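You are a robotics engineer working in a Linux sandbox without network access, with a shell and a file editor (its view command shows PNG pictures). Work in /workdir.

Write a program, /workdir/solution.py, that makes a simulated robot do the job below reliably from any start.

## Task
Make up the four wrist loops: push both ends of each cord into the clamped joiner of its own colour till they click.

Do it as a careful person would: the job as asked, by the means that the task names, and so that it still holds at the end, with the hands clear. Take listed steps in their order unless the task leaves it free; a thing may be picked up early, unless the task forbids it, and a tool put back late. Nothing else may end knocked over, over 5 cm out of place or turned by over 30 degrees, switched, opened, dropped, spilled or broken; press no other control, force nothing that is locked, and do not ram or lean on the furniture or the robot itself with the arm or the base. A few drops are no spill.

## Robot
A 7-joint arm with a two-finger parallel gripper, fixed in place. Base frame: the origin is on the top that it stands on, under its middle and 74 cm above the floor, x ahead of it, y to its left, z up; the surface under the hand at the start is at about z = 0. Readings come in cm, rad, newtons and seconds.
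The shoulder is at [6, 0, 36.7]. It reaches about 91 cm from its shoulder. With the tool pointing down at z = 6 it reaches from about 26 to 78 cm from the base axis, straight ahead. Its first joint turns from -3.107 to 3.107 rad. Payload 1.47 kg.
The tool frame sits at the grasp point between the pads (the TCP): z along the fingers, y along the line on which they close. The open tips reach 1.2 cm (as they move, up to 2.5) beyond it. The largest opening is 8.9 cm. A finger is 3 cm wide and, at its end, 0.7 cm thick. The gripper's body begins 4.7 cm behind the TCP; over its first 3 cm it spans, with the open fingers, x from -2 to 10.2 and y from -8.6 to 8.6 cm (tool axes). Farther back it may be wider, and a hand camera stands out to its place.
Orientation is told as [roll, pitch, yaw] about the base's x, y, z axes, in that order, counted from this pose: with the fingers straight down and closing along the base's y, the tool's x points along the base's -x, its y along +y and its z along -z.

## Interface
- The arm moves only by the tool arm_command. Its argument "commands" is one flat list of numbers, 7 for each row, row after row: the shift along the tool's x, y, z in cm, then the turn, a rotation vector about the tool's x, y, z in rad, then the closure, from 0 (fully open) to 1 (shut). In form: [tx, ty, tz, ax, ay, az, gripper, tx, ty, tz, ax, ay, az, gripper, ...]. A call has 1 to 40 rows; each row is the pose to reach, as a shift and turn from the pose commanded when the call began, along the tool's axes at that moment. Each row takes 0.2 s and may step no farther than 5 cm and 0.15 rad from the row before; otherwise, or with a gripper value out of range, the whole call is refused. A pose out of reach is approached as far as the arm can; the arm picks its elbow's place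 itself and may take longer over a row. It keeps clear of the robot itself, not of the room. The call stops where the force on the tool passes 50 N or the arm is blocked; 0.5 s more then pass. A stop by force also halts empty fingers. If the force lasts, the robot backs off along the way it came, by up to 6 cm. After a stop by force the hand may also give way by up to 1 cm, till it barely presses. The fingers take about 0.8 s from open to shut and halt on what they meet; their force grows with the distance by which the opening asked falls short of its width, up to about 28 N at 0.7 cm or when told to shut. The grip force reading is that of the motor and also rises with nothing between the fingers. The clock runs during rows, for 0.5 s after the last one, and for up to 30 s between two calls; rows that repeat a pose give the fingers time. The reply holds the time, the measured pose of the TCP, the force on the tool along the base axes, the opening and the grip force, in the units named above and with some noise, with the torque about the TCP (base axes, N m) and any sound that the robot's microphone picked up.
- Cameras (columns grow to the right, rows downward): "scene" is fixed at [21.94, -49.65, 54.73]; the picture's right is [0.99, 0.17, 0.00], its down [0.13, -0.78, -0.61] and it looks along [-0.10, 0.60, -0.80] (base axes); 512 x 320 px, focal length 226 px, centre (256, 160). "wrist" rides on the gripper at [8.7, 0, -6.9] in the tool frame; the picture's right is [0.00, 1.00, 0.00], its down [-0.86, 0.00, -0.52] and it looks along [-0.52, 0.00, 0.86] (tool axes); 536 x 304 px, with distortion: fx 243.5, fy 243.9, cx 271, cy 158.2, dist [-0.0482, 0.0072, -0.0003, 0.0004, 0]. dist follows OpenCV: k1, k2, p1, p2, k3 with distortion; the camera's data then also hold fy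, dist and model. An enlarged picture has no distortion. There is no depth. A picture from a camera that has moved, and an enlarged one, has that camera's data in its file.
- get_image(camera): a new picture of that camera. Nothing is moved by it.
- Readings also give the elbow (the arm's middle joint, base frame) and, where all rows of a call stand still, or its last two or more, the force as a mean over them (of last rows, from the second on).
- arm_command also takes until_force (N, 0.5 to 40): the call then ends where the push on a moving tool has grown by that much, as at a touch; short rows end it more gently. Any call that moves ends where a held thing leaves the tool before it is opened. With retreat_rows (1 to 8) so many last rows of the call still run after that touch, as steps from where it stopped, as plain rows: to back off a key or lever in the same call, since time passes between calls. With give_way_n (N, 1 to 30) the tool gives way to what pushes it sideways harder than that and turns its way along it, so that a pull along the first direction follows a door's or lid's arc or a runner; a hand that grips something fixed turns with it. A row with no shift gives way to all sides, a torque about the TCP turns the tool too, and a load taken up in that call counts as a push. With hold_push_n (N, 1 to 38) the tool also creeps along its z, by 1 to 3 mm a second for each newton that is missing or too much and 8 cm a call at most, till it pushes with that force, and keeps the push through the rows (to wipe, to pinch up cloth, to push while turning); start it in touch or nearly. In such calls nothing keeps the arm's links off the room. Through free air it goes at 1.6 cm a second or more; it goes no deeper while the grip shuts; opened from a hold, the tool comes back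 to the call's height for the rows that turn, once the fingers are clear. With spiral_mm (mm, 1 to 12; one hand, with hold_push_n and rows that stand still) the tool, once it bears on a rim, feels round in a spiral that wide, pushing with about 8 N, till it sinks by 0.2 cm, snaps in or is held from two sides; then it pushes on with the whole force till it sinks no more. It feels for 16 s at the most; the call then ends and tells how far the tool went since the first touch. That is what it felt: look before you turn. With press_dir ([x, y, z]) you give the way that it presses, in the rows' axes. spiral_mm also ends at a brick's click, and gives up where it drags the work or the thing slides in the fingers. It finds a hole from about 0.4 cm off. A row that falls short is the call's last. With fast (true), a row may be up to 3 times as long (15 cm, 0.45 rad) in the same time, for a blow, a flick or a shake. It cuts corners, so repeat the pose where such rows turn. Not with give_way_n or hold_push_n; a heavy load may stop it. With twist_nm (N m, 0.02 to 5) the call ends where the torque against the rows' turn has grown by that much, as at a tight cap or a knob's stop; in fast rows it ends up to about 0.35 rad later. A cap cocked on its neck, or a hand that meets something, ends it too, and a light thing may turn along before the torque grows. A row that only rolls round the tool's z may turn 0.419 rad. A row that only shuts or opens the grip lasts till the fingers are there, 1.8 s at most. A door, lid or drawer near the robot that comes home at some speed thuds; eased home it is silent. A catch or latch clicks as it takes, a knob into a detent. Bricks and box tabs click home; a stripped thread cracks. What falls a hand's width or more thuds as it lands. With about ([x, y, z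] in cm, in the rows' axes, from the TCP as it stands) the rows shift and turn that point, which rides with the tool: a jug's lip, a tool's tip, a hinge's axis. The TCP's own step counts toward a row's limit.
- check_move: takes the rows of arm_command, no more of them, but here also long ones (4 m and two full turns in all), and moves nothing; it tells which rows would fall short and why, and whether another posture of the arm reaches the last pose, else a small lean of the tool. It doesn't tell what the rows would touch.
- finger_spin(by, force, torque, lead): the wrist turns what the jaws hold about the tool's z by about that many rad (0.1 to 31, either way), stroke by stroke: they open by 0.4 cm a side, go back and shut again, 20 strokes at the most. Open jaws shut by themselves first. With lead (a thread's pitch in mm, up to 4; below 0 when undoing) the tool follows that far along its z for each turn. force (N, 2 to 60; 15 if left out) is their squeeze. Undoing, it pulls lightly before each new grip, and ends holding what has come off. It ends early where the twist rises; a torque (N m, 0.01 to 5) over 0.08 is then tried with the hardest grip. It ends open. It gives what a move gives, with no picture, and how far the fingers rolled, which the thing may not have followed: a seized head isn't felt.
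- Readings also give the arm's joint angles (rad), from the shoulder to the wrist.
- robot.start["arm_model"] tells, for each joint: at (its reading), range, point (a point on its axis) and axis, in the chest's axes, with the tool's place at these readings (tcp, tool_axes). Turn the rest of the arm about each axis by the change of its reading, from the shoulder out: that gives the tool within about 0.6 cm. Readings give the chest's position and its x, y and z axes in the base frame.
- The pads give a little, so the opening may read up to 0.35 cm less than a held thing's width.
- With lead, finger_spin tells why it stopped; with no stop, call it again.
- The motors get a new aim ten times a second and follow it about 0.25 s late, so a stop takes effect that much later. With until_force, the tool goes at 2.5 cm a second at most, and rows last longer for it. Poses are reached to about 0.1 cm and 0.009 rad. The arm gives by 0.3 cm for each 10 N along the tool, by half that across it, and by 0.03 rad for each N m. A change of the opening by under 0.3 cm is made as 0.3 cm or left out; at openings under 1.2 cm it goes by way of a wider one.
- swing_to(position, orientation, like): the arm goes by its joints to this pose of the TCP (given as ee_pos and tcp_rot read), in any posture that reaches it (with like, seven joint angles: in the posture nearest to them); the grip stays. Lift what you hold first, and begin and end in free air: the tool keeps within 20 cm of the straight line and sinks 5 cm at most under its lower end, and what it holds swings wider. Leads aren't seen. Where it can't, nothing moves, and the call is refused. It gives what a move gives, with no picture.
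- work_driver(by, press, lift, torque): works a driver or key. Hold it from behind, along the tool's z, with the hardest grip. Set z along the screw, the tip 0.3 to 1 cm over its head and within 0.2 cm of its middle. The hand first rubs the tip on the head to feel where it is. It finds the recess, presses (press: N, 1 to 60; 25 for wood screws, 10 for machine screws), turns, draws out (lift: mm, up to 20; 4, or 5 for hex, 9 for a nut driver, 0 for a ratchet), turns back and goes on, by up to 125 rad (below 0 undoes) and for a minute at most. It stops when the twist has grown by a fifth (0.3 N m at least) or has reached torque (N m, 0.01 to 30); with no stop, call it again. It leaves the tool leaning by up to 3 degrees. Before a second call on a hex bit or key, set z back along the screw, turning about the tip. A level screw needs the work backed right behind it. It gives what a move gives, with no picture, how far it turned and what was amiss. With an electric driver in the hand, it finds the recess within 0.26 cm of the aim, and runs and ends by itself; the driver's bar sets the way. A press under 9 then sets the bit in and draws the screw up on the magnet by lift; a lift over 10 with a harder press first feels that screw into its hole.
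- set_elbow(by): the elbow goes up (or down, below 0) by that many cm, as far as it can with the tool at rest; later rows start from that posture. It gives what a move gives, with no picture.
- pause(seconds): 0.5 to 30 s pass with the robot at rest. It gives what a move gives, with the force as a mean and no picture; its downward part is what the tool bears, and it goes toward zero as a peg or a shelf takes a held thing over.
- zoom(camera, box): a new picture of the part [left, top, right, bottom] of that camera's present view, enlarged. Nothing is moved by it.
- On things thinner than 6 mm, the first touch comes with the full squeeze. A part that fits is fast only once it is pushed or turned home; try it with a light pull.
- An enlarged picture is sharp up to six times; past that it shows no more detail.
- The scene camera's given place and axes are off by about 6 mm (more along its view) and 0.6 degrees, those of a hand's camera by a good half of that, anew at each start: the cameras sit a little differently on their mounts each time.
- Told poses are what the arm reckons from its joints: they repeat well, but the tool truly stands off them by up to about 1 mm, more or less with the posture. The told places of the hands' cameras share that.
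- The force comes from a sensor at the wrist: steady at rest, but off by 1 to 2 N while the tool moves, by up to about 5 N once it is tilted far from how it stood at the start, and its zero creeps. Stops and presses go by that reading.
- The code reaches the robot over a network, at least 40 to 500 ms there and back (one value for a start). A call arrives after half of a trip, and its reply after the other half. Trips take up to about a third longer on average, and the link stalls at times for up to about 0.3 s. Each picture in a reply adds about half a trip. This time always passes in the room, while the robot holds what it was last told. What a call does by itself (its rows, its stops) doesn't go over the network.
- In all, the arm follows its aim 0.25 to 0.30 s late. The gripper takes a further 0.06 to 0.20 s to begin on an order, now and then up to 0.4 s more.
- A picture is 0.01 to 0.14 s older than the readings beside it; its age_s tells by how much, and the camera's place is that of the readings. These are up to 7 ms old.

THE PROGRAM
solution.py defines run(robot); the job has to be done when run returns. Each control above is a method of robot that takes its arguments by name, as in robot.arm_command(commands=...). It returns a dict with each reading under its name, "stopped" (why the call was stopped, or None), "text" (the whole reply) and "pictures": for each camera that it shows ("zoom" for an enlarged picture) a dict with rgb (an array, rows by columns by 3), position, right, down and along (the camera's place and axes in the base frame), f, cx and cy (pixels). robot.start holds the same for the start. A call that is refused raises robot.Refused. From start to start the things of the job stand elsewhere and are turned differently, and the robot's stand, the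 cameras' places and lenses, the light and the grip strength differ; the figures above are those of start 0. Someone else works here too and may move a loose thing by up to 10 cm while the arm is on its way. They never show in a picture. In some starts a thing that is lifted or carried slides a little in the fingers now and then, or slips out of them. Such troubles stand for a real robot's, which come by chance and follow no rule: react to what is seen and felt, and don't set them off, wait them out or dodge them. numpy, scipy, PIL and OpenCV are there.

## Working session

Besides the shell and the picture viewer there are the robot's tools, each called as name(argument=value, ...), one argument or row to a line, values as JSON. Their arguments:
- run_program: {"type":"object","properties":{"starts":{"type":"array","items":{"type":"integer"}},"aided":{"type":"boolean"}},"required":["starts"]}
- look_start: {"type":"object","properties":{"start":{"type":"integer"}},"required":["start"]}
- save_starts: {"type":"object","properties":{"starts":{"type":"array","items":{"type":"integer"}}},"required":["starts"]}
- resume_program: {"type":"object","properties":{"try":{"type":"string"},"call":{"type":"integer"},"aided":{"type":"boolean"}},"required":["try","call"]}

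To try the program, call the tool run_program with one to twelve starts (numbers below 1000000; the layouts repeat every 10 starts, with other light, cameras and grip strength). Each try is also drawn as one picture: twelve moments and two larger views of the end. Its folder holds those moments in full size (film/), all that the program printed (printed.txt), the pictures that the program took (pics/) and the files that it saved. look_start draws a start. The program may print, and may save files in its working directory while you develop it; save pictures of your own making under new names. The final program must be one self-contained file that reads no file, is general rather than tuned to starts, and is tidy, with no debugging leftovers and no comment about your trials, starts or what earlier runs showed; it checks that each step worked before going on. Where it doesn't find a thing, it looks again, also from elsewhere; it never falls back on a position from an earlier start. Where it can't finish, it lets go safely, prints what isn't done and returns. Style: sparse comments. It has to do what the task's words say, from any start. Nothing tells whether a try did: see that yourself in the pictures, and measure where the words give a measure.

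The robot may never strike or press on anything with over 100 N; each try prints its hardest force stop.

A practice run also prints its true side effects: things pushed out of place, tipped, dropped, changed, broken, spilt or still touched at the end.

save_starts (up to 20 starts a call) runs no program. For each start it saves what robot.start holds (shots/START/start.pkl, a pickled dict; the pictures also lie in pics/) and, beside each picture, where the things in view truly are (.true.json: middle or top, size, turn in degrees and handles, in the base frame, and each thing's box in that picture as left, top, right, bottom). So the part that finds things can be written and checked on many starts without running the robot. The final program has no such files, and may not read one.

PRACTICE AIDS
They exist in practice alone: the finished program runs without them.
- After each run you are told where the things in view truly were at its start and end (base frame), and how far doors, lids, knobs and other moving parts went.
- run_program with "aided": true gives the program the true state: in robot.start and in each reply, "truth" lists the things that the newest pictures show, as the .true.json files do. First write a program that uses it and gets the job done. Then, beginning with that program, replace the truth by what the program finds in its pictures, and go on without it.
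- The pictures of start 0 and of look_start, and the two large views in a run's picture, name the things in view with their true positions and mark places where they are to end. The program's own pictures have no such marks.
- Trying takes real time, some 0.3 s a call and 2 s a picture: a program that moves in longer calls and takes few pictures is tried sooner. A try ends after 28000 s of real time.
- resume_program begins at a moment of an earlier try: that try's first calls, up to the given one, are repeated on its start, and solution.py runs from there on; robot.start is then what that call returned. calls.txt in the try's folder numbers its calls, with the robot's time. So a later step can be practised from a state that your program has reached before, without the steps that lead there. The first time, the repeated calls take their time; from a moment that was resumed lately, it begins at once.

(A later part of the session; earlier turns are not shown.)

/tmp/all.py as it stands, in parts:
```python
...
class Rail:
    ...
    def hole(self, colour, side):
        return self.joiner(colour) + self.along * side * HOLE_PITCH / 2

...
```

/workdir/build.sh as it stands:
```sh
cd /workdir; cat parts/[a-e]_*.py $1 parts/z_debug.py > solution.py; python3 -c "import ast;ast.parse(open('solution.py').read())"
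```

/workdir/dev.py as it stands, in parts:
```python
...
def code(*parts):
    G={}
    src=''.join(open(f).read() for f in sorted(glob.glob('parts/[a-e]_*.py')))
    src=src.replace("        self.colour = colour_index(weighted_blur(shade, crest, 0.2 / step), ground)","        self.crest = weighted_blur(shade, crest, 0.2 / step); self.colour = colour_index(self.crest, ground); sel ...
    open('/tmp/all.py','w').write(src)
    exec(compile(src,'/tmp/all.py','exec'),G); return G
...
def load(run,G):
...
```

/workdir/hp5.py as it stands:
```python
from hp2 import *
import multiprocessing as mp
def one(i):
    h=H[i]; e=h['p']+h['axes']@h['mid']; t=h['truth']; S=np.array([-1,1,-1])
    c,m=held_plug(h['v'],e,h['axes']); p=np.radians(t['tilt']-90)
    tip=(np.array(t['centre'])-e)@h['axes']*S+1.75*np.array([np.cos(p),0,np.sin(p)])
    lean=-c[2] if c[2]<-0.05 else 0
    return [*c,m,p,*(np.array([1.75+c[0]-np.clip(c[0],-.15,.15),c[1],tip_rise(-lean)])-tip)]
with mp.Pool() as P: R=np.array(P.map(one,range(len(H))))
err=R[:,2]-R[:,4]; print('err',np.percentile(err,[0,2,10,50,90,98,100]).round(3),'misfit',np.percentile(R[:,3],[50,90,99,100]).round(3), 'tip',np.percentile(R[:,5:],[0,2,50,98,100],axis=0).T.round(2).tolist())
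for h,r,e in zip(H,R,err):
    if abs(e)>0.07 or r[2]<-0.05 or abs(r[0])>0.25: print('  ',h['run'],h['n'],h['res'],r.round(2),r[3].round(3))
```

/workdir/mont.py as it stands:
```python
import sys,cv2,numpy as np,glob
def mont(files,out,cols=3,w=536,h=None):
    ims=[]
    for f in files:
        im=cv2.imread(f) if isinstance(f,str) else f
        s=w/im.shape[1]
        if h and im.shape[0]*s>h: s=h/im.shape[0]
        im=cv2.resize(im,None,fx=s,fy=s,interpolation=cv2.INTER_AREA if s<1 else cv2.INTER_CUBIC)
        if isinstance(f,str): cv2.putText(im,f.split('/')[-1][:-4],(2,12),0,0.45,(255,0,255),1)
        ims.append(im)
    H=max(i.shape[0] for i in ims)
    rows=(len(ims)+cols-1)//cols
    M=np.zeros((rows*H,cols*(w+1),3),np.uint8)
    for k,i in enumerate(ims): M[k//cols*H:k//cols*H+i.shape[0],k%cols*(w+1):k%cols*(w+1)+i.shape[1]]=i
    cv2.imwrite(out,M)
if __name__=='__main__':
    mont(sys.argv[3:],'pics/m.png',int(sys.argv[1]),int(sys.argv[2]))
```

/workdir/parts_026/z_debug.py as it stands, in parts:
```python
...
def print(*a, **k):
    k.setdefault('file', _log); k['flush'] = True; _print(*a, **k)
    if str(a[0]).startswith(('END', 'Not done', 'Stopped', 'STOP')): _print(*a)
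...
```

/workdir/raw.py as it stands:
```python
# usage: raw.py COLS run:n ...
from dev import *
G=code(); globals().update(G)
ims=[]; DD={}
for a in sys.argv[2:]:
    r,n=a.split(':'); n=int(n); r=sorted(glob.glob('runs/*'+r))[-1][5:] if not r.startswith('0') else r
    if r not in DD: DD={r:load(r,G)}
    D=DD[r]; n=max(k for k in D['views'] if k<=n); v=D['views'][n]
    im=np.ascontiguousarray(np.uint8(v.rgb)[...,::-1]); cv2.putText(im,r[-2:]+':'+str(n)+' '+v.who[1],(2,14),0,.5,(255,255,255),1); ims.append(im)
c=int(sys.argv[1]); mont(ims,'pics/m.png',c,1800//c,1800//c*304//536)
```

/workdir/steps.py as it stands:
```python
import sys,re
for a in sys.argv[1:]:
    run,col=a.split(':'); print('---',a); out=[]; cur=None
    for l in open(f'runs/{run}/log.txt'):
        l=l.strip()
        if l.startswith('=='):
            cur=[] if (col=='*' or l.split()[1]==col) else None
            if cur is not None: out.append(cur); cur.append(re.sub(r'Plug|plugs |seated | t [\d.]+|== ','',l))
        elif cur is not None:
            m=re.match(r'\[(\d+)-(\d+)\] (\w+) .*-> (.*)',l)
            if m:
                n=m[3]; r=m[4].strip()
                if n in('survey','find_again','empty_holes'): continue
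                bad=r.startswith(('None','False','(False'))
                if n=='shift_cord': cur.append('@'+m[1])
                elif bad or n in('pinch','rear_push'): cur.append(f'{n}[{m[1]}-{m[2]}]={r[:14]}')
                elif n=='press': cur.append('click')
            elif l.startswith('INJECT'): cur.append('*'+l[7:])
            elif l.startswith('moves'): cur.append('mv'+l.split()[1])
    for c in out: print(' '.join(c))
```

resume_program(
  try="026_start44",
  call=666,
  aided=true,
)

```text
start 44: the program ran to its end; ended at 1053 s after 30 calls; force stops 0; side effects: none; picture: runs/028_start44/film.png
truly, at the start (base frame, cm): red loop cord middle [35.1, -21.7, 0.2]; red cord end middle [25.9, -25.6, 0.5], turned 100.0 degrees; red cord end middle [25.2, -21.3, 0.5], turned 100.0 degrees; black loop cord middle [15.3, -73.3, 0.3]; black cord end middle [5.4, -72.4, 0.5], turned 72.0 degrees; black cord end middle [6.8, -68.2, 0.5], turned 72.0 degrees; green loop cord middle [26.4, -8.3, 0.3]; green cord end middle [16.5, -8.0, 0.5], turned 75.0 degrees; green cord end middle [17.6, -3.7, 0.5], turned 75.0 degrees; blue loop cord middle [17.2, -52.6, 0.3]; blue cord end middle [10.6, -60.0, 0.5], turned 125.0 degrees; blue cord end middle [8.0, -56.5, 0.5], turned 125.0 degrees
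truly, at the end (base frame, cm): red loop cord middle [18.9, -47.5, 1.3]; red cord end middle [9.7, -46.0, 2.4], turned -80.0 degrees; red cord end middle [9.2, -48.7, 2.9], turned -87.0 degrees; black loop cord middle [18.3, -39.0, 1.6]; black cord end middle [8.9, -41.1, 3.0], turned 93.0 degrees; black cord end middle [8.7, -38.5, 2.9], turned 93.0 degrees; green loop cord middle [21.4, -30.1, 0.9]; green cord end middle [8.6, -33.5, 3.0], turned 93.0 degrees; green cord end middle [21.9, -16.9, 0.5], turned 13.0 degrees; blue loop cord middle [16.6, -26.7, 2.7]; blue cord end middle [8.1, -25.9, 2.9], turned 93.0 degrees; blue cord end middle [8.1, -23.3, 2.9], turned 93.0 degrees; wrist loop card middle [-11.7, -43.5, 9.0], turned 92.0 degrees
result (array([-2.86,  0.07,  1.21]), np.float64(-0.3495641798502387)) True
END t 1052.6 calls 30 pics 3 real 73 failures {'red': 0, 'black': 0, 'green': 0, 'blue': 0}
```

```bash
cd /workdir && grep -v "^ " runs/028_start44/log.txt | cut -c1-120 | head; sh build.sh; df -h /workdir | tail -1
```

```text
[1-3] carry (blue -1 [-1.11  0.    2.21]) -> True 
[3-4] check_grip ([-1.11  0.    2.21]) -> ([-2.86  0.07  1.21] -0.350) 
[4-10] line_up ([  7.54 -25.99   2.9 ] [-2.86  0.07  1.21] [[ 0.94  0.05  0.34]
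[10-24] press ([  7.54 -26.04   2.9 ] [-2.86  0.07  1.21] [[ 0.94  0.05  0.34]
END t 1052.6 calls 30 pics 3 real 73 failures {'red': 0, 'black': 0, 'green': 0, 'blue': 0}
/dev/vda        252G  3.1G   79G   4% /
```

run_program(
  starts=[50,51,52,53,54,55,56,57,58,59,64,68],
  aided=true,
)

```text
start 50: the program ran to its end; ended at 604 s after 400 calls; force stops 0; side effects: none; picture: runs/029_start50/film.png
truly, at the start (base frame, cm): red loop cord middle [54.7, -23.6, 0.3]; red cord end middle [49.7, -15.0, 0.5], turned 17.0 degrees; red cord end middle [54.0, -13.7, 0.5], turned 17.0 degrees; black loop cord middle [9.7, -29.6, 0.2]; black cord end middle [9.4, -19.7, 0.5], turned -11.0 degrees; black cord end middle [13.7, -20.5, 0.5], turned -11.0 degrees; green loop cord middle [78.5, -14.6, 0.3]; green cord end middle [76.2, -4.9, 0.5], turned 1.0 degrees; green cord end middle [80.6, -4.9, 0.5], turned 1.0 degrees; blue loop cord middle [19.1, -14.6, 0.3]; wrist loop card middle [34.2, 16.2, 9.0], turned 3.0 degrees
truly, at the end (base frame, cm): red loop cord middle [31.4, -13.1, 1.6]; red cord end middle [29.9, -3.7, 3.0], turned 2.0 degrees; red cord end middle [32.5, -3.5, 3.0], turned 2.0 degrees; black loop cord middle [39.1, -13.0, 1.6]; black cord end middle [40.1, -3.3, 2.9], turned 3.0 degrees; green loop cord middle [46.5, -12.6, 1.6]; green cord end middle [45.1, -3.0, 2.9], turned 2.0 degrees; green cord end middle [47.7, -3.0, 2.9], turned 3.0 degrees; blue loop cord middle [54.8, -12.2, 1.6]; blue cord end middle [52.7, -2.8, 3.0], turned 2.0 degrees; blue cord end middle [55.3, -2.5, 3.0], turned 3.0 degrees; wrist loop card middle [34.2, 16.2, 9.0], turned 3.0 degrees
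END t 603.9 calls 400 pics 46 real 1078 failures {'red': 2, 'black': 2, 'green': 2, 'blue': 2}

start 51: the program ran to its end; ended at 626 s after 433 calls; force stops 0; side effects: none; picture: runs/029_start51/film.png
truly, at the start (base frame, cm): red loop cord middle [49.5, -30.7, 0.3]; red cord end middle [47.8, -20.9, 0.5], turned -3.0 degrees; red cord end middle [52.2, -21.2, 0.5], turned -3.0 degrees; black loop cord middle [10.0, -29.9, 0.3]; black cord end middle [5.9, -20.8, 0.5], turned 12.0 degrees; black cord end middle [10.2, -19.9, 0.5], turned 12.0 degrees; green loop cord middle [70.8, -35.4, 0.3]; green cord end middle [67.8, -25.9, 0.5], turned 5.0 degrees; green cord end middle [72.2, -25.5, 0.5], turned 5.0 degrees; blue loop cord middle [18.6, -15.2, 0.3]; wrist loop card middle [46.5, 8.2, 9.0], turned -8.0 degrees
truly, at the end (base frame, cm): red loop cord middle [28.2, -17.5, 1.6]; red cord end middle [27.6, -7.9, 2.9], turned -6.0 degrees; red cord end middle [30.2, -8.1, 3.0], turned -6.0 degrees; black loop cord middle [35.6, -18.5, 1.6]; black cord end middle [37.7, -9.1, 2.9], turned -6.0 degrees; green loop cord middle [42.6, -19.1, 1.6]; green cord end middle [42.7, -9.5, 2.9], turned -6.0 degrees; green cord end middle [45.3, -9.9, 3.0], turned -6.0 degrees; blue loop cord middle [49.9, -19.8, 1.5]; blue cord end middle [50.3, -10.3, 2.9], turned -6.0 degrees; blue cord end middle [52.9, -10.6, 3.0], turned -6.0 degrees; wrist loop card middle [46.5, 8.2, 9.0], turned -8.0 degrees
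END t 625.5 calls 433 pics 51 real 1119 failures {'red': 2, 'black': 2, 'green': 2, 'blue': 3}

start 52: the program ran to its end; ended at 718 s after 511 calls; force stops 0; side effects: none; picture: runs/029_start52/film.png
truly, at the start (base frame, cm): red loop cord middle [61.6, -16.3, 0.3]; red cord end middle [64.8, -6.9, 0.5], turned -32.0 degrees; black loop cord middle [8.8, -24.5, 0.3]; black cord end middle [11.3, -14.8, 0.5], turned -27.0 degrees; black cord end middle [15.2, -16.8, 0.5], turned -27.0 degrees; green loop cord middle [77.8, -8.7, 0.3]; green cord end middle [75.0, 0.8, 0.5], turned 4.0 degrees; blue loop cord middle [35.7, -18.3, 0.3]; blue cord end middle [31.4, -9.4, 0.5], turned 13.0 degrees; blue cord end middle [35.7, -8.4, 0.5], turned 13.0 degrees
truly, at the end (base frame, cm): red loop cord middle [33.5, -13.3, 1.6]; red cord end middle [31.2, -4.0, 2.9], turned 4.0 degrees; red cord end middle [33.8, -3.9, 2.9], turned 4.0 degrees; black loop cord middle [41.0, -12.9, 1.6]; black cord end middle [38.7, -3.5, 3.0], turned 4.0 degrees; black cord end middle [41.3, -3.2, 2.9], turned 4.0 degrees; green loop cord middle [48.0, -12.4, 1.6]; green cord end middle [46.3, -3.0, 2.9], turned 4.0 degrees; green cord end middle [48.9, -2.8, 3.0], turned 4.0 degrees; blue loop cord middle [55.6, -11.8, 1.6]; blue cord end middle [53.9, -2.4, 3.0], turned 4.0 degrees; blue cord end middle [56.5, -2.2, 2.9], turned 4.0 degrees; wrist loop card middle [44.4, 14.5, 9.0], turned 6.0 degrees
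END t 717.5 calls 511 pics 62 real 1216 failures {'red': 3, 'black': 3, 'green': 2, 'blue': 2}

start 53: the program ran to its end; ended at 676 s after 427 calls; force stops 0; side effects: none; picture: runs/029_start53/film.png
truly, at the start (base frame, cm): red loop cord middle [48.1, -36.2, 0.3]; red cord end middle [47.7, -26.3, 0.5], turned -11.0 degrees; red cord end middle [52.0, -27.1, 0.5], turned -11.0 degrees; black loop cord middle [8.9, -32.7, 0.2]; black cord end middle [6.7, -23.0, 0.5], turned 0.0 degrees; black cord end middle [11.1, -23.0, 0.5], turned 0.0 degrees; green loop cord middle [74.6, -26.0, 0.3]; green cord end middle [71.6, -16.5, 0.5], turned 5.0 degrees; green cord end middle [76.0, -16.2, 0.5], turned 5.0 degrees; blue loop cord middle [29.6, -33.4, 0.3]; blue cord end middle [23.5, -25.6, 0.5], turned 25.0 degrees; blue cord end middle [27.5, -23.7, 0.5], turned 25.0 degrees
truly, at the end (base frame, cm): red loop cord middle [29.9, -19.9, 1.6]; red cord end middle [30.2, -10.3, 3.0], turned -11.0 degrees; black loop cord middle [37.3, -21.4, 1.6]; black cord end middle [37.7, -11.7, 2.9], turned -11.0 degrees; black cord end middle [40.2, -12.3, 2.9], turned -11.0 degrees; green loop cord middle [44.4, -22.7, 1.6]; green cord end middle [45.1, -13.2, 2.9], turned -11.0 degrees; green cord end middle [47.7, -13.6, 3.0], turned -11.0 degrees; blue loop cord middle [56.8, -22.6, 1.2]; blue cord end middle [52.6, -14.6, 3.0], turned -10.0 degrees; blue cord end middle [55.1, -15.1, 3.0], turned -11.0 degrees; wrist loop card middle [42.3, 7.7, 9.0], turned -10.0 degrees
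END t 675.8 calls 427 pics 51 real 1191 failures {'red': 2, 'black': 2, 'green': 2, 'blue': 2}

start 54: the program ran to its end; ended at 865 s after 648 calls; force stops 0; side effects: none; picture: runs/029_start54/film.png
truly, at the start (base frame, cm): red loop cord middle [35.1, -21.7, 0.2]; red cord end middle [25.9, -25.6, 0.5], turned 100.0 degrees; red cord end middle [25.2, -21.3, 0.5], turned 100.0 degrees; black loop cord middle [15.3, -73.3, 0.3]; black cord end middle [5.4, -72.4, 0.5], turned 72.0 degrees; black cord end middle [6.8, -68.2, 0.5], turned 72.0 degrees; green loop cord middle [26.4, -8.3, 0.3]; blue loop cord middle [17.2, -52.6, 0.3]; blue cord end middle [10.6, -60.0, 0.5], turned 125.0 degrees; blue cord end middle [8.0, -56.5, 0.5], turned 125.0 degrees
truly, at the end (base frame, cm): red loop cord middle [18.6, -47.1, 1.6]; red cord end middle [9.1, -48.7, 3.0], turned 92.0 degrees; red cord end middle [9.0, -46.1, 3.0], turned 92.0 degrees; black loop cord middle [18.3, -39.1, 1.6]; black cord end middle [8.7, -38.5, 3.0], turned 93.0 degrees; green loop cord middle [17.8, -31.5, 1.3]; green cord end middle [8.5, -33.5, 2.9], turned 92.0 degrees; green cord end middle [8.3, -30.9, 2.9], turned 93.0 degrees; blue loop cord middle [17.4, -24.1, 1.8]; blue cord end middle [8.1, -25.9, 2.9], turned 91.0 degrees; blue cord end middle [8.0, -23.3, 3.0], turned 92.0 degrees; wrist loop card middle [-11.7, -43.5, 9.0], turned 92.0 degrees
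END t 864.9 calls 648 pics 72 real 1561 failures {'red': 2, 'black': 3, 'green': 3, 'blue': 8}

start 55: the program ran to its end; ended at 634 s after 456 calls; force stops 0; side effects: none; picture: runs/029_start55/film.png
truly, at the start (base frame, cm): red loop cord middle [75.2, -8.9, 0.3]; black loop cord middle [19.4, -18.0, 0.3]; black cord end middle [17.8, -8.2, 0.5], turned -3.0 degrees; black cord end middle [22.2, -8.4, 0.5], turned -3.0 degrees; green loop cord middle [71.5, -24.6, 0.3]; green cord end middle [73.9, -14.9, 0.5], turned -27.0 degrees; green cord end middle [77.9, -16.9, 0.5], turned -27.0 degrees; blue loop cord middle [31.9, -33.3, 0.2]; blue cord end middle [26.0, -25.3, 0.5], turned 23.0 degrees; blue cord end middle [30.1, -23.5, 0.5], turned 23.0 degrees
truly, at the end (base frame, cm): red loop cord middle [31.4, -15.9, 1.6]; red cord end middle [29.9, -6.4, 2.9], turned -1.0 degrees; red cord end middle [32.5, -6.5, 3.0], turned -1.0 degrees; black loop cord middle [38.6, -16.1, 1.6]; black cord end middle [40.1, -6.6, 3.0], turned -1.0 degrees; green loop cord middle [46.0, -16.2, 1.6]; green cord end middle [45.1, -6.7, 3.0], turned -1.0 degrees; green cord end middle [47.7, -6.7, 2.9], turned -1.0 degrees; blue loop cord middle [54.2, -16.5, 1.6]; blue cord end middle [52.7, -7.0, 3.0], turned -1.0 degrees; blue cord end middle [55.3, -7.0, 2.9], turned -1.0 degrees; wrist loop card middle [49.0, 11.6, 9.0], turned 4.0 degrees
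END t 634.2 calls 456 pics 54 real 1138 failures {'red': 3, 'black': 2, 'green': 2, 'blue': 2}

start 56: the program ran to its end; ended at 795 s after 459 calls; force stops 0; side effects: none; picture: runs/029_start56/film.png
truly, at the start (base frame, cm): red loop cord middle [61.2, -2.1, 0.3]; red cord end middle [56.9, 6.8, 0.5], turned 12.0 degrees; red cord end middle [61.2, 7.8, 0.5], turned 12.0 degrees; black loop cord middle [8.9, -27.3, 0.3]; green loop cord middle [70.8, -7.3, 0.3]; green cord end middle [64.0, -0.1, 0.5], turned 30.0 degrees; green cord end middle [67.6, 2.1, 0.5], turned 32.0 degrees; blue loop cord middle [18.4, -24.8, 0.3]; wrist loop card middle [38.4, 19.6, 9.0], turned 0.0 degrees
truly, at the end (base frame, cm): red loop cord middle [27.3, -10.9, 1.7]; red cord end middle [24.1, -1.8, 2.9], turned 9.0 degrees; red cord end middle [26.7, -1.4, 2.9], turned 9.0 degrees; black loop cord middle [38.0, -7.2, 1.3]; green loop cord middle [41.5, -8.8, 1.6]; green cord end middle [39.1, 0.6, 2.9], turned 9.0 degrees; green cord end middle [41.7, 0.9, 3.0], turned 9.0 degrees; blue loop cord middle [49.6, -7.5, 1.6]; blue cord end middle [46.6, 1.7, 3.0], turned 8.0 degrees; blue cord end middle [49.2, 2.1, 2.9], turned 9.0 degrees; wrist loop card middle [38.4, 19.6, 9.0], turned 0.0 degrees
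END t 794.9 calls 459 pics 53 real 1312 failures {'red': 2, 'black': 3, 'green': 2, 'blue': 2}

start 57: the program ran to its end; ended at 802 s after 430 calls; force stops 0; side effects: none; picture: runs/029_start57/film.png
truly, at the start (base frame, cm): red loop cord middle [65.3, -29.3, 0.2]; red cord end middle [58.7, -21.9, 0.5], turned 28.0 degrees; red cord end middle [62.6, -19.8, 0.5], turned 28.0 degrees; black loop cord middle [17.9, -16.7, 0.3]; black cord end middle [14.3, -7.5, 0.5], turned 9.0 degrees; black cord end middle [18.6, -6.8, 0.5], turned 9.0 degrees; green loop cord middle [78.4, -12.3, 0.3]; blue loop cord middle [21.2, -8.6, 0.4]; blue cord end middle [19.3, 1.4, 0.5], turned 33.0 degrees
truly, at the end (base frame, cm): red loop cord middle [32.2, -13.0, 1.6]; red cord end middle [30.2, -3.5, 2.9], turned 3.0 degrees; red cord end middle [32.8, -3.4, 2.9], turned 3.0 degrees; black loop cord middle [39.9, -12.5, 1.6]; black cord end middle [40.4, -2.9, 3.0], turned 3.0 degrees; green loop cord middle [46.8, -12.2, 1.6]; green cord end middle [45.4, -2.6, 2.9], turned 3.0 degrees; green cord end middle [48.0, -2.6, 2.9], turned 3.0 degrees; blue loop cord middle [52.4, -11.3, 1.6]; blue cord end middle [53.0, -2.3, 2.9], turned 3.0 degrees; blue cord end middle [55.6, -2.1, 3.0], turned 3.0 degrees; wrist loop card middle [42.2, 16.2, 9.0], turned 1.0 degrees
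END t 801.4 calls 430 pics 50 real 1283 failures {'red': 2, 'black': 2, 'green': 2, 'blue': 3}

start 58: the program ran to its end; ended at 703 s after 499 calls; force stops 0; side effects: none; picture: runs/029_start58/film.png
truly, at the start (base frame, cm): red loop cord middle [57.7, -4.1, 0.3]; red cord end middle [60.7, 5.4, 0.5], turned -31.0 degrees; black loop cord middle [7.6, -23.9, 0.3]; green loop cord middle [72.5, -19.7, 0.3]; green cord end middle [70.9, -9.9, 0.5], turned -3.0 degrees; green cord end middle [75.3, -10.1, 0.5], turned -3.0 degrees; blue loop cord middle [19.9, -30.0, 0.2]; blue cord end middle [21.6, -20.2, 0.5], turned -22.0 degrees; blue cord end middle [25.7, -21.9, 0.5], turned -22.0 degrees
truly, at the end (base frame, cm): red loop cord middle [22.8, -8.4, 1.4]; red cord end middle [26.1, -1.5, 3.0], turned 1.0 degrees; red cord end middle [28.7, -1.4, 2.9], turned 1.0 degrees; black loop cord middle [34.9, -10.7, 1.6]; black cord end middle [33.7, -1.3, 3.0], turned 2.0 degrees; green loop cord middle [42.6, -10.6, 1.6]; green cord end middle [41.3, -1.0, 2.9], turned 1.0 degrees; green cord end middle [43.9, -1.0, 3.0], turned 1.0 degrees; blue loop cord middle [50.7, -10.4, 1.6]; blue cord end middle [48.9, -0.8, 2.9], turned 2.0 degrees; blue cord end middle [51.5, -0.9, 2.9], turned 2.0 degrees; wrist loop card middle [37.6, 16.4, 9.0], turned 6.0 degrees
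END t 703.0 calls 499 pics 59 real 1216 failures {'red': 2, 'black': 4, 'green': 2, 'blue': 3}

start 59: the program ran to its end; ended at 830 s after 455 calls; force stops 0; side effects: none; picture: runs/029_start59/film.png
truly, at the start (base frame, cm): red loop cord middle [61.1, -7.3, 0.3]; red cord end middle [53.5, -0.9, 0.5], turned 37.0 degrees; red cord end middle [57.0, 1.7, 0.5], turned 37.0 degrees; black loop cord middle [21.0, -21.8, 0.3]; black cord end middle [16.1, -13.2, 0.5], turned 17.0 degrees; black cord end middle [20.3, -11.9, 0.5], turned 17.0 degrees; green loop cord middle [78.8, -14.7, 0.2]; green cord end middle [74.9, -5.5, 0.5], turned 10.0 degrees; green cord end middle [79.2, -4.7, 0.5], turned 10.0 degrees; blue loop cord middle [35.0, -25.0, 0.2]; blue cord end middle [35.8, -15.1, 0.5], turned -18.0 degrees; blue cord end middle [40.0, -16.4, 0.5], turned -18.0 degrees; wrist loop card middle [29.3, 22.0, 9.0], turned 16.0 degrees
truly, at the end (base frame, cm): red loop cord middle [34.8, -7.1, 1.6]; red cord end middle [31.4, 1.9, 2.9], turned 13.0 degrees; red cord end middle [33.9, 2.5, 3.0], turned 13.0 degrees; black loop cord middle [42.4, -5.3, 1.6]; black cord end middle [41.3, 4.3, 2.9], turned 13.0 degrees; green loop cord middle [49.3, -3.7, 1.6]; green cord end middle [46.2, 5.5, 2.9], turned 13.0 degrees; green cord end middle [48.7, 5.9, 3.0], turned 13.0 degrees; blue loop cord middle [57.3, -1.8, 1.6]; blue cord end middle [53.6, 7.1, 3.0], turned 13.0 degrees; blue cord end middle [56.1, 7.6, 2.9], turned 13.0 degrees; wrist loop card middle [29.3, 22.0, 9.0], turned 16.0 degrees
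END t 829.8 calls 455 pics 51 real 1349 failures {'red': 2, 'black': 3, 'green': 2, 'blue': 3}

start 64: the program ran to its end; ended at 924 s after 611 calls; force stops 0; side effects: none; picture: runs/029_start64/film.png
truly, at the start (base frame, cm): red loop cord middle [35.1, -21.7, 0.2]; red cord end middle [25.2, -21.3, 0.5], turned 100.0 degrees; black loop cord middle [15.3, -73.3, 0.3]; black cord end middle [5.4, -72.4, 0.5], turned 72.0 degrees; black cord end middle [6.8, -68.2, 0.5], turned 72.0 degrees; green loop cord middle [26.4, -8.3, 0.3]; green cord end middle [16.5, -8.0, 0.5], turned 75.0 degrees; blue loop cord middle [17.2, -52.6, 0.3]; blue cord end middle [10.6, -60.0, 0.5], turned 125.0 degrees; blue cord end middle [8.0, -56.5, 0.5], turned 125.0 degrees; wrist loop card middle [-11.7, -43.5, 9.0], turned 92.0 degrees
truly, at the end (base frame, cm): red loop cord middle [18.6, -47.3, 1.5]; red cord end middle [9.1, -48.7, 2.9], turned 92.0 degrees; red cord end middle [9.0, -46.1, 2.9], turned 92.0 degrees; black loop cord middle [18.3, -39.3, 1.6]; black cord end middle [8.7, -38.5, 3.0], turned 93.0 degrees; green loop cord middle [17.9, -31.6, 1.5]; green cord end middle [8.6, -33.5, 2.9], turned 92.0 degrees; green cord end middle [8.4, -30.9, 2.9], turned 92.0 degrees; blue loop cord middle [14.5, -20.4, 2.0]; blue cord end middle [8.2, -25.9, 3.0], turned 91.0 degrees; blue cord end middle [8.1, -23.3, 3.0], turned -87.0 degrees; wrist loop card middle [-11.7, -43.5, 9.0], turned 92.0 degrees
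STOP 364 rise<carry<g stopped in row 6: the held thing left the tool; the commanded pose is now the measured one
STOP 391 rise<carry<g stopped in row 5: the held thing left the tool; the commanded pose is now the measured one
STOP 392 straight<fit_end<work_on stopped in row 5: the held thing left the tool; the commanded pose is now the measured one
END t 923.5 calls 611 pics 68 real 1588 failures {'red': 2, 'black': 2, 'green': 8, 'blue': 3}

start 68: the program ran to its end; ended at 650 s after 473 calls; force stops 0; side effects: none; picture: runs/029_start68/film.png
truly, at the start (base frame, cm): red loop cord middle [57.7, -4.1, 0.3]; red cord end middle [60.7, 5.4, 0.5], turned -31.0 degrees; red cord end middle [64.5, 3.2, 0.5], turned -31.0 degrees; black loop cord middle [7.6, -23.9, 0.3]; green loop cord middle [72.5, -19.7, 0.3]; green cord end middle [70.9, -9.9, 0.5], turned -3.0 degrees; green cord end middle [75.3, -10.1, 0.5], turned -3.0 degrees; blue loop cord middle [19.9, -30.0, 0.2]; wrist loop card middle [37.6, 16.4, 9.0], turned 6.0 degrees
truly, at the end (base frame, cm): red loop cord middle [25.0, -9.5, 5.9]; red cord end middle [26.1, -1.6, 3.0], turned 2.0 degrees; red cord end middle [28.7, -1.5, 3.0], turned 1.0 degrees; black loop cord middle [35.6, -10.8, 1.6]; green loop cord middle [42.5, -10.6, 1.6]; green cord end middle [41.3, -1.0, 2.9], turned 1.0 degrees; green cord end middle [43.9, -1.0, 3.0], turned 1.0 degrees; blue loop cord middle [50.8, -10.3, 1.6]; blue cord end middle [48.9, -0.9, 3.0], turned 1.0 degrees; blue cord end middle [51.5, -0.8, 2.9], turned 2.0 degrees; wrist loop card middle [37.6, 16.4, 9.0], turned 6.0 degrees
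END t 650.1 calls 473 pics 58 real 1129 failures {'red': 2, 'black': 4, 'green': 2, 'blue': 2}
```

```bash
cd /workdir && python3 steps.py 029_start54:blue 029_start64:green 029_start58:black 029_start68:red 029_start52:red | cut -c1-170; python3 plan2.py 5 029_start54:blue 029_start64:green
```

```text
--- 029_start54:blue
blue [] ((7.97 -56.36 215) (10.49 -59.95 215)) pts 182
blue [-1] ((9.09 -26.48 191)) pts 102 grip_plug[101-102]=None
blue [-1] ((8.83 -26.55 190)) pts 136 mv34 pinch[108-116]=True @105
blue [-1] () pts 110 mv24 pinch[150-160]=True @145
blue [-1] ((9.16 -20.66 183)) pts 140 mv64 pinch[186-194]=True @178
blue [-1] () pts 151 mv35 pinch[532-533]=False @528
blue [-1] ((11.09 -28.53 199)) pts 145 rear_push[578-593]=False
blue [-1] ((10.69 -22.91 183)) pts 136
--- 029_start64:green
green [] ((16.49 -8.04 165) (17.63 -3.83 166)) pts 117 mv17 pinch[257-267]=True @253
green [] ((18.48 -28.96 201) (21.66 -12.27 134)) pts 161
green [-1] ((20.65 -16.49 107)) pts 156 mv13 pinch[326-336]=True @321
green [-1] ((12.40 -25.36 155)) pts 159 carry[363-364]=False
green [-1] ((12.16 -25.92 156)) pts 154 carry[390-391]=False
green [-1] ((11.89 -26.84 162)) pts 155 mv22 pinch[407-417]=True @399
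green [-1] () pts 146 mv50 pinch[551-560]=False @547
green [-1] ((11.98 -30.63 176)) pts 140
--- 029_start58:black
black [] ((12.94 -15.44 70)) pts 186 mv58 pinch[255-265]=True @249
black [] ((32.43 -9.50 74)) pts 162
black [1] ((18.95 -14.08 150)) pts 165 mv22 pinch[342-350]=True @337
black [1] ((26.95 -8.41 120)) pts 155
--- 029_start68:red
red [] ((64.39 3.18 59)) pts 144
red [1] ((35.34 -5.37 29)) pts 143
--- 029_start52:red
red [] ((64.84 -7.00 58) (68.42 -9.33 58)) pts 166
red [-1] () pts 126 mv85 pinch[206-216]=True @201
red [-1] ((37.41 -9.91 72)) pts 110
```

View /workdir/pics/m.png

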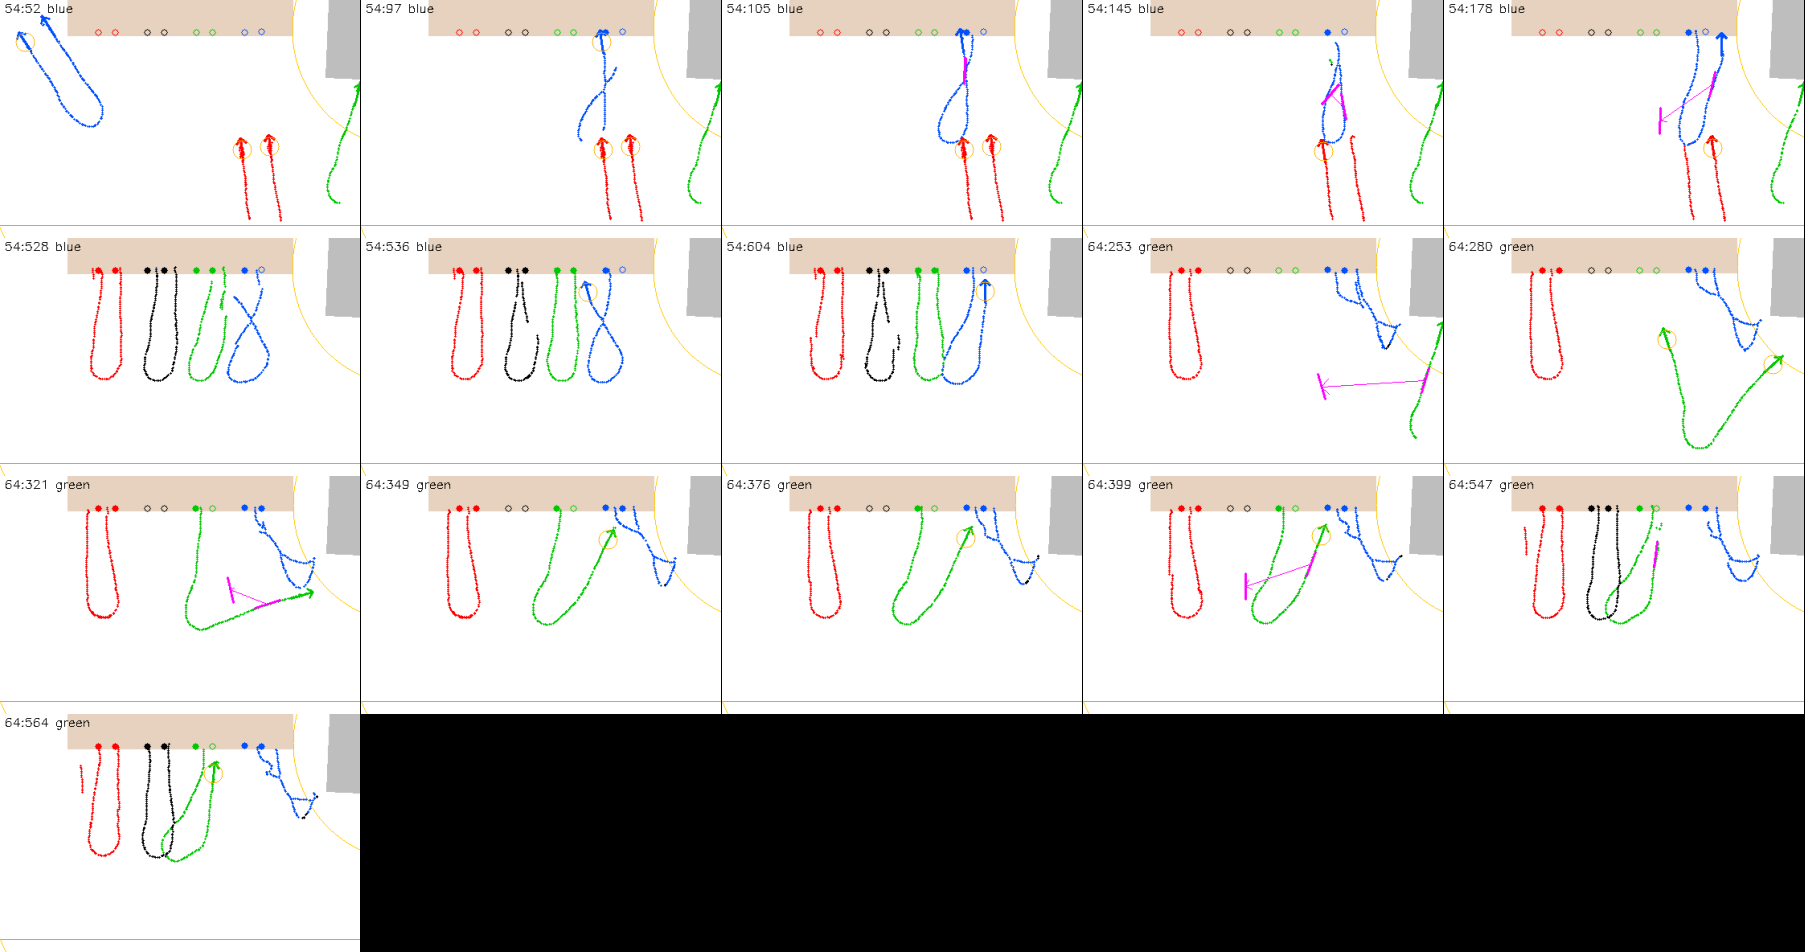

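```bash
cd /workdir && t(){ awk -v a=$2 -v b=$3 '$1>=a && $1<=b' runs/$1/trace.txt | sed -E 's/ q \[[^]]*\] e \[[^]]*\]//; s/^([0-9]+) [0-9.]+ /\1 /' | cut -c1-170; }; t 029_start54 114 120; echo; t 029_start54 545 596; echo; t 029_start64 361 367;  t 029_start64 388 394; grep -A1 -E "^\[5[4-9]" runs/029_start54/log.txt | grep -E "check_grip|grip_plug"; grep -E "^ .*\]\]" runs/029_start54/log.txt | grep False
```

```text
114 straight<shut_round<pinch [13.59, -26.03, 2.54] [0.0, -0.002, 3.131] F [-0.4, -0.4, 0.4] w 1.6 0.1  stopped in row 13: the force on the tool changed by as much as was
115 straight<shut_round<pinch [13.51, -25.92, 2.53] [0.0, -0.002, 3.131] F [-0.1, -0.3, 0.4] w 1.8 0.1  
116 open_to<shut_round<pinch [13.52, -25.9, 2.52] [0.0, -0.002, 3.131] F [-0.01, -0.18, 0.31] w 0.32 27.9  
117 rise<shift_cord<g [13.37, -25.84, 6.38] [0.0, 0.0, 3.131] F [-2.0, 0.0, -3.8] w 0.32 27.5  stopped in row 4: the force on the tool changed by as much as was asked; th
118 straight<set_down<shift_cord [13.6, -25.96, 5.43] [0.0, 0.0, 3.131] F [1.3, 0.2, 0.7] w 0.32 27.7  stopped in row 3: the force on the tool changed by as much as was a
119 open_to<set_down<shift_cord [13.45, -25.93, 5.44] [0.0, 0.0, 3.131] F [0.6, 0.13, 0.28] w 1.64 0.2  
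120 rise<set_down<shift_cord [13.43, -25.91, 6.92] [0.0, 0.0, 3.131] F [0.1, -0.3, -0.2] w 1.64 0.0  

545 straight<settle<shut_round [12.64, -28.42, 3.74] [0.007, -0.004, -2.986] F [0.4, -0.5, 0.2] w 1.6 0.1  
546 straight<settle<shut_round [12.47, -28.46, 3.74] [-0.005, 0.0, -2.976] F [0.5, -0.3, 0.1] w 1.6 0.1  
547 straight<settle<shut_round [12.47, -28.45, 3.73] [-0.005, 0.0, -2.976] F [0.6, -0.5, 0.3] w 1.6 0.1  
548 straight<shut_round<grip_plug [12.51, -28.46, 2.57] [-0.005, 0.0, -2.976] F [0.3, -0.4, 0.9] w 1.6 0.0  stopped in row 12: the force on the tool changed by as much as
549 straight<shut_round<grip_plug [12.54, -28.44, 2.69] [0.002, 0.005, -2.984] F [0.9, -0.5, -0.1] w 1.6 0.5  
550 open_to<shut_round<grip_plug [12.56, -28.45, 2.7] [0.007, -0.002, -2.984] F [0.83, -0.53, -0.16] w 1.0 28.2  
551 rise<carry<g [12.55, -28.38, 9.45] [0.007, -0.002, -2.984] F [0.0, -0.6, -0.3] w 1.0 27.9  
552 glide<carry<g [15.36, -22.93, 5.15] [0.002, 0.0, -3.096] F [0.3, -0.1, -0.3] w 1.0 28.1  
553 zoom close_up<check_grip<g 3.85 times; it has an f, cx and cy of its own 
554 straight<line_up<g [12.82, -23.24, 4.16] [0.0, -0.412, -3.096] F [0.2, -0.5, -0.1] w 1.0 27.8  
555 zoom close_up<line_up<g 5.87 times; it has an f, cx and cy of its own 
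556 straight<line_up<g [11.27, -23.18, 4.12] [-0.001, -0.412, -3.096] F [0.2, -0.5, -0.2] w 1.0 27.5  
557 straight<settle<line_up [11.33, -23.27, 4.25] [-0.002, -0.41, -3.096] F [0.0, -0.2, -0.3] w 1.0 27.9  
558 straight<settle<line_up [11.27, -23.35, 4.22] [-0.002, -0.41, -3.096] F [0.0, -0.1, -0.3] w 1.0 28.1  
559 straight<settle<line_up [11.26, -23.22, 4.11] [0.002, -0.416, -3.105] F [-0.1, -0.4, -0.6] w 1.0 27.8  
560 straight<press<g [11.31, -23.23, 4.11] [0.002, -0.416, -3.103] F [-0.03, -0.45, -0.31] w 1.0 28.6  
561 straight<press<g [11.16, -23.23, 4.09] [0.002, -0.416, -3.103] F [-0.04, -0.4, -0.3] w 1.0 27.5  
562 straight<press<g [10.96, -23.26, 4.11] [-0.003, -0.407, -3.1] F [0.22, -0.35, -0.31] w 1.0 27.8  
563 straight<press<g [10.83, -23.26, 4.1] [0.002, -0.414, -3.094] F [0.08, -0.57, -0.4] w 1.0 27.9  
564 straight<press<g [10.6, -23.21, 4.08] [0.002, -0.413, -3.102] F [0.41, -0.75, -0.39] w 1.0 27.3  
565 straight<press<g [10.58, -23.24, 4.11] [0.002, -0.409, -3.099] F [3.55, 1.41, 0.04] w 1.0 28.0  
566 straight<press<g [10.56, -23.26, 4.17] [0.0, -0.407, -3.099] F [7.02, 3.64, 0.61] w 1.0 28.0  
567 straight<press<g [10.52, -23.25, 4.22] [0.0, -0.41, -3.096] F [8.92, 3.72, 1.86] w 1.0 27.8  
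568 straight<press<g [10.23, -23.16, 4.24] [0.002, -0.413, -3.098] F [9.57, 3.51, 3.78] w 1.0 28.1  
569 straight<press<g [10.21, -23.15, 4.26] [0.002, -0.405, -3.096] F [11.01, 4.17, -1.26] w 1.0 27.6  
570 straight<press<g [10.19, -23.18, 4.25] [-0.003, -0.408, -3.098] F [13.48, 4.07, -0.27] w 1.0 28.3  
571 straight<press<g [10.18, -23.17, 4.27] [-0.002, -0.405, -3.096] F [14.9, 2.84, -3.12] w 1.0 28.1  
572 straight<press<g [10.1, -23.17, 4.25] [0.005, -0.408, -3.093] F [18.59, 5.93, 0.64] w 1.0 27.7  
573 straight<press<g [10.1, -23.18, 4.25] [0.0, -0.409, -3.094] F [20.31, 5.06, -3.67] w 1.0 28.3  
574 straight<press<g [10.09, -23.18, 4.25] [0.0, -0.407, -3.094] F [23.51, 5.36, 0.23] w 1.0 28.0  
575 straight<press<g [10.09, -23.18, 4.25] [0.005, -0.407, -3.1] F [26.66, 5.29, -0.8] w 1.0 27.7  
576 straight<press<g [10.09, -23.19, 4.24] [0.003, -0.409, -3.1] F [29.26, 6.34, -1.35] w 1.0 27.9  
577 straight<press<g [10.09, -23.19, 4.24] [0.005, -0.407, -3.098] F [32.82, 6.49, -1.76] w 1.0 27.7  
578 straight<press<g [10.08, -23.18, 4.25] [0.003, -0.403, -3.098] F [0.9, -1.3, -6.5] w 1.0 27.4  
579 open_to<rear_push<g [10.08, -23.19, 4.24] [0.003, -0.405, -3.098] F [0.41, -0.22, -0.18] w 1.56 0.1  
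580 straight<settle<rear_push [11.51, -23.24, 5.21] [-0.002, -0.005, -3.1] F [0.2, 0.2, -0.6] w 1.56 0.1  
581 straight<settle<rear_push [11.51, -23.27, 5.21] [0.005, 0.002, -3.102] F [-0.1, -0.5, -0.3] w 1.56 0.1  
582 straight<settle<rear_push [11.58, -23.3, 5.21] [-0.004, 0.002, -3.091] F [-0.8, -0.4, -0.2] w 1.56 0.1  
583 open_to<rear_push<g [11.6, -23.2, 5.16] [-0.005, 0.002, -3.091] F [0.01, 0.2, -0.33] w 0.64 27.1  
584 straight<press<g [11.6, -23.2, 5.16] [-0.005, 0.002, -3.091] F [0.16, 0.94, -0.32] w 0.64 27.1  
585 straight<press<g [11.6, -23.23, 5.2] [0.002, 0.002, -3.096] F [5.64, 1.48, -0.39] w 0.64 26.9  
586 straight<press<g [11.6, -23.24, 5.2] [0.002, 0.002, -3.095] F [9.73, 2.56, -0.3] w 0.64 27.0  
587 straight<press<g [11.59, -23.28, 5.22] [0.005, 0.005, -3.089] F [15.54, 2.27, -0.34] w 0.64 27.1  
588 straight<press<g [11.59, -23.29, 5.22] [0.002, 0.005, -3.095] F [20.33, 1.35, -0.31] w 0.64 27.8  
589 straight<press<g [11.58, -23.28, 5.23] [0.003, 0.007, -3.093] F [24.6, 1.54, -0.33] w 0.64 26.8  
590 straight<press<g [11.58, -23.29, 5.23] [-0.002, 0.007, -3.093] F [31.56, 1.19, -0.29] w 0.64 27.3  
591 straight<press<g [11.58, -23.28, 5.23] [0.005, 0.009, -3.095] F [35.96, 1.44, -0.75] w 0.64 26.7  
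592 straight<press<g [11.58, -23.28, 5.23] [0.002, 0.003, -3.091] F [41.06, -0.06, -5.8] w 0.64 27.2  
593 straight<press<g [11.58, -23.28, 5.24] [0.003, 0.009, -3.092] F [0.0, -0.2, -0.4] w 0.64 27.5  
594 straight<fit_end<work_on [16.38, -23.13, 5.28] [0.003, 0.007, -3.092] F [-0.2, -0.6, -0.6] w 0.28 25.1  
595 straight<set_down<fit_end [16.34, -23.06, 2.91] [0.005, -0.002, -3.093] F [0.0, 0.0, -0.2] w 0.28 25.7  
596 open_to<set_down<fit_end [16.31, -23.07, 2.92] [0.002, -0.004, -3.092] F [-0.01, -0.21, -0.19] w 2.2 0.0  

361 straight<shut_round<grip_plug [13.29, -25.78, 2.86] [-0.002, 0.005, 2.744] F [-1.0, -0.8, 1.8] w 2.44 0.2  stopped in row 11: the force on the tool changed by as much
362 straight<shut_round<grip_plug [13.34, -25.74, 2.83] [0.005, -0.002, 2.744] F [-1.3, -0.5, 1.7] w 2.44 0.1  
363 open_to<shut_round<grip_plug [13.41, -25.8, 2.86] [0.005, -0.004, 2.744] F [-0.66, 0.2, 2.53] w 1.04 27.7  
364 rise<carry<g [13.34, -25.74, 9.05] [0.007, -0.002, 2.744] F [-0.3, -0.1, -0.1] w 0.0 20.3  stopped in row 6: the held thing left the tool; the commanded pose is now t
365 straight<fit_end<work_on [16.5, -25.61, 9.05] [0.005, -0.002, 2.743] F [-0.5, 0.1, -0.2] w 0.0 21.4  
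366 straight<set_down<fit_end [16.51, -25.66, 2.9] [-0.002, 0.003, 2.744] F [-0.3, 0.3, -0.2] w 0.0 20.8  
367 open_to<set_down<fit_end [16.45, -25.55, 2.88] [-0.002, 0.003, 2.744] F [-0.42, 0.05, -0.12] w 2.2 0.2  
388 straight<shut_round<grip_plug [13.03, -26.25, 2.89] [-0.005, -0.004, 2.742] F [-1.2, -0.4, 2.2] w 2.4 0.1  stopped in row 10: the force on the tool changed by as much
389 straight<shut_round<grip_plug [13.1, -26.19, 2.87] [0.0, 0.002, 2.751] F [-1.7, -0.1, 2.8] w 2.4 0.0  
390 open_to<shut_round<grip_plug [13.14, -26.05, 2.85] [-0.003, 0.0, 2.752] F [-0.13, 1.39, 3.61] w 1.0 28.1  
391 rise<carry<g [13.04, -26.15, 7.09] [0.0, 0.004, 2.751] F [-0.7, -0.1, -3.1] w 0.96 27.4  stopped in row 5: the held thing left the tool; the commanded pose is now the
392 straight<fit_end<work_on [15.28, -26.0, 7.17] [0.0, 0.002, 2.751] F [-0.2, 0.1, -0.1] w 0.0 22.6  stopped in row 5: the held thing left the tool; the commanded pose i
393 open_to<let_go<fit_end [15.27, -26.03, 7.17] [0.0, 0.002, 2.751] F [-0.55, 0.02, -0.14] w 1.59 0.1  
394 straight<let_go<fit_end [15.32, -25.96, 8.68] [0.0, 0.004, 2.751] F [0.0, -0.2, 0.1] w 1.59 0.1  
[59-69] grip_plug (blue Plug(10.49 -59.95 215)) -> [-1.12  0.    2.2 ] 
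[540-550] grip_plug (blue Plug(11.09 -28.53 199)) -> [-1.12 -0.    2.15] 
[552-553] check_grip ([-1.12 -0.    2.15]) -> ([-2.89 -0.18  2.55] 0.412) 
 [-0.4   0.   -0.92]]) -> (False 0.949) 
 [ 0.    0.   -1.  ]]) -> (False 0.759) 
```

```bash
cd /workdir && python3 hp.py | tail -1; python3 hp5.py | cut -c1-200 | awk 'NR==1 || /029_/'; python3 - <<'EOF'
from dev import *
G=code(); D=load('029_start54',G); print(D['rail'].hole('blue',1))
for n in (553,555): print([t for t in D['views'][n].truth if t['name']=='blue cord end'])
D=load('029_start64',G)
for n in D['views']:
    if 349<n<400: print(n,[(t['centre'],t['tilt']) for t in D['views'][n].truth if t['name']=='green cord end'])
EOF
grep -A2 "^\[553" runs/029_start54/log.txt;  python3 raw.py 3 029_start54:541 029_start54:553 029_start54:555 029_start64:356 029_start64:382 029_start54:109
```

```text
399
err [-0.06 -0.02 -0.    0.02  0.04  0.07  0.15] misfit [0.01 0.02 0.03 0.07] tip [[-0.22, -0.15, 0.02, 0.16, 0.35], [-0.2, -0.12, 0.03, 0.16, 0.18], [-1.09, -1.01, -0.02, 0.08, 0.16]]
   029_start54 553 - [ 0.17 -0.18 -0.41  0.06 -0.56  0.35 -0.2   0.03] 0.058
   029_start54 617 - [-0.02 -0.05 -0.26  0.01 -0.28  0.12 -0.03 -0.  ] 0.008
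[  7.37 -23.25   2.99]
[{'name': 'blue cord end', 'centre': [8.1, -25.9, 2.9], 'size': [1.0, 1.0, 3.5], 'yaw': 92.0, 'tilt': 91, 'foot_top_z': [2.4, 3.5]}, {'name': 'blue cord end', 'centre': [14.3, -23.0, 3.5], 'size': [1.0, 1.0, 3.5], 'yaw': 105.0, 'tilt': 58, 'foot_top_z': [2.0, 5.0]}]
[{'name': 'blue cord end', 'centre': [8.1, -25.9, 2.9], 'size': [1.0, 1.0, 3.5], 'yaw': 92.0, 'tilt': 91, 'foot_top_z': [2.4, 3.5]}, {'name': 'blue cord end', 'centre': [11.2, -23.3, 3.1], 'size': [1.0, 1.0, 3.5], 'yaw': 96.0, 'tilt': 81, 'foot_top_z': [2.2, 4.0]}]
354 [([8.6, -33.5, 3.0], 90), ([12.4, -25.3, 0.5], 90)]
376 [([8.6, -33.5, 2.9], 90), ([12.1, -25.8, 0.5], 90)]
381 [([8.6, -33.5, 2.9], 90), ([12.1, -25.8, 0.5], 90)]
399 [([8.6, -33.5, 2.9], 90), ([11.9, -26.8, 0.5], 90)]
[553-559] line_up ([  7.37 -23.25   2.99] [-2.89 -0.18  2.55] [[ 0.92  0.04 -0.4 ]
 [ 0.04 -1.   -0.02]
 [-0.4   0.   -0.92]]) -> [  7.37 -23.25   2.99] 
```

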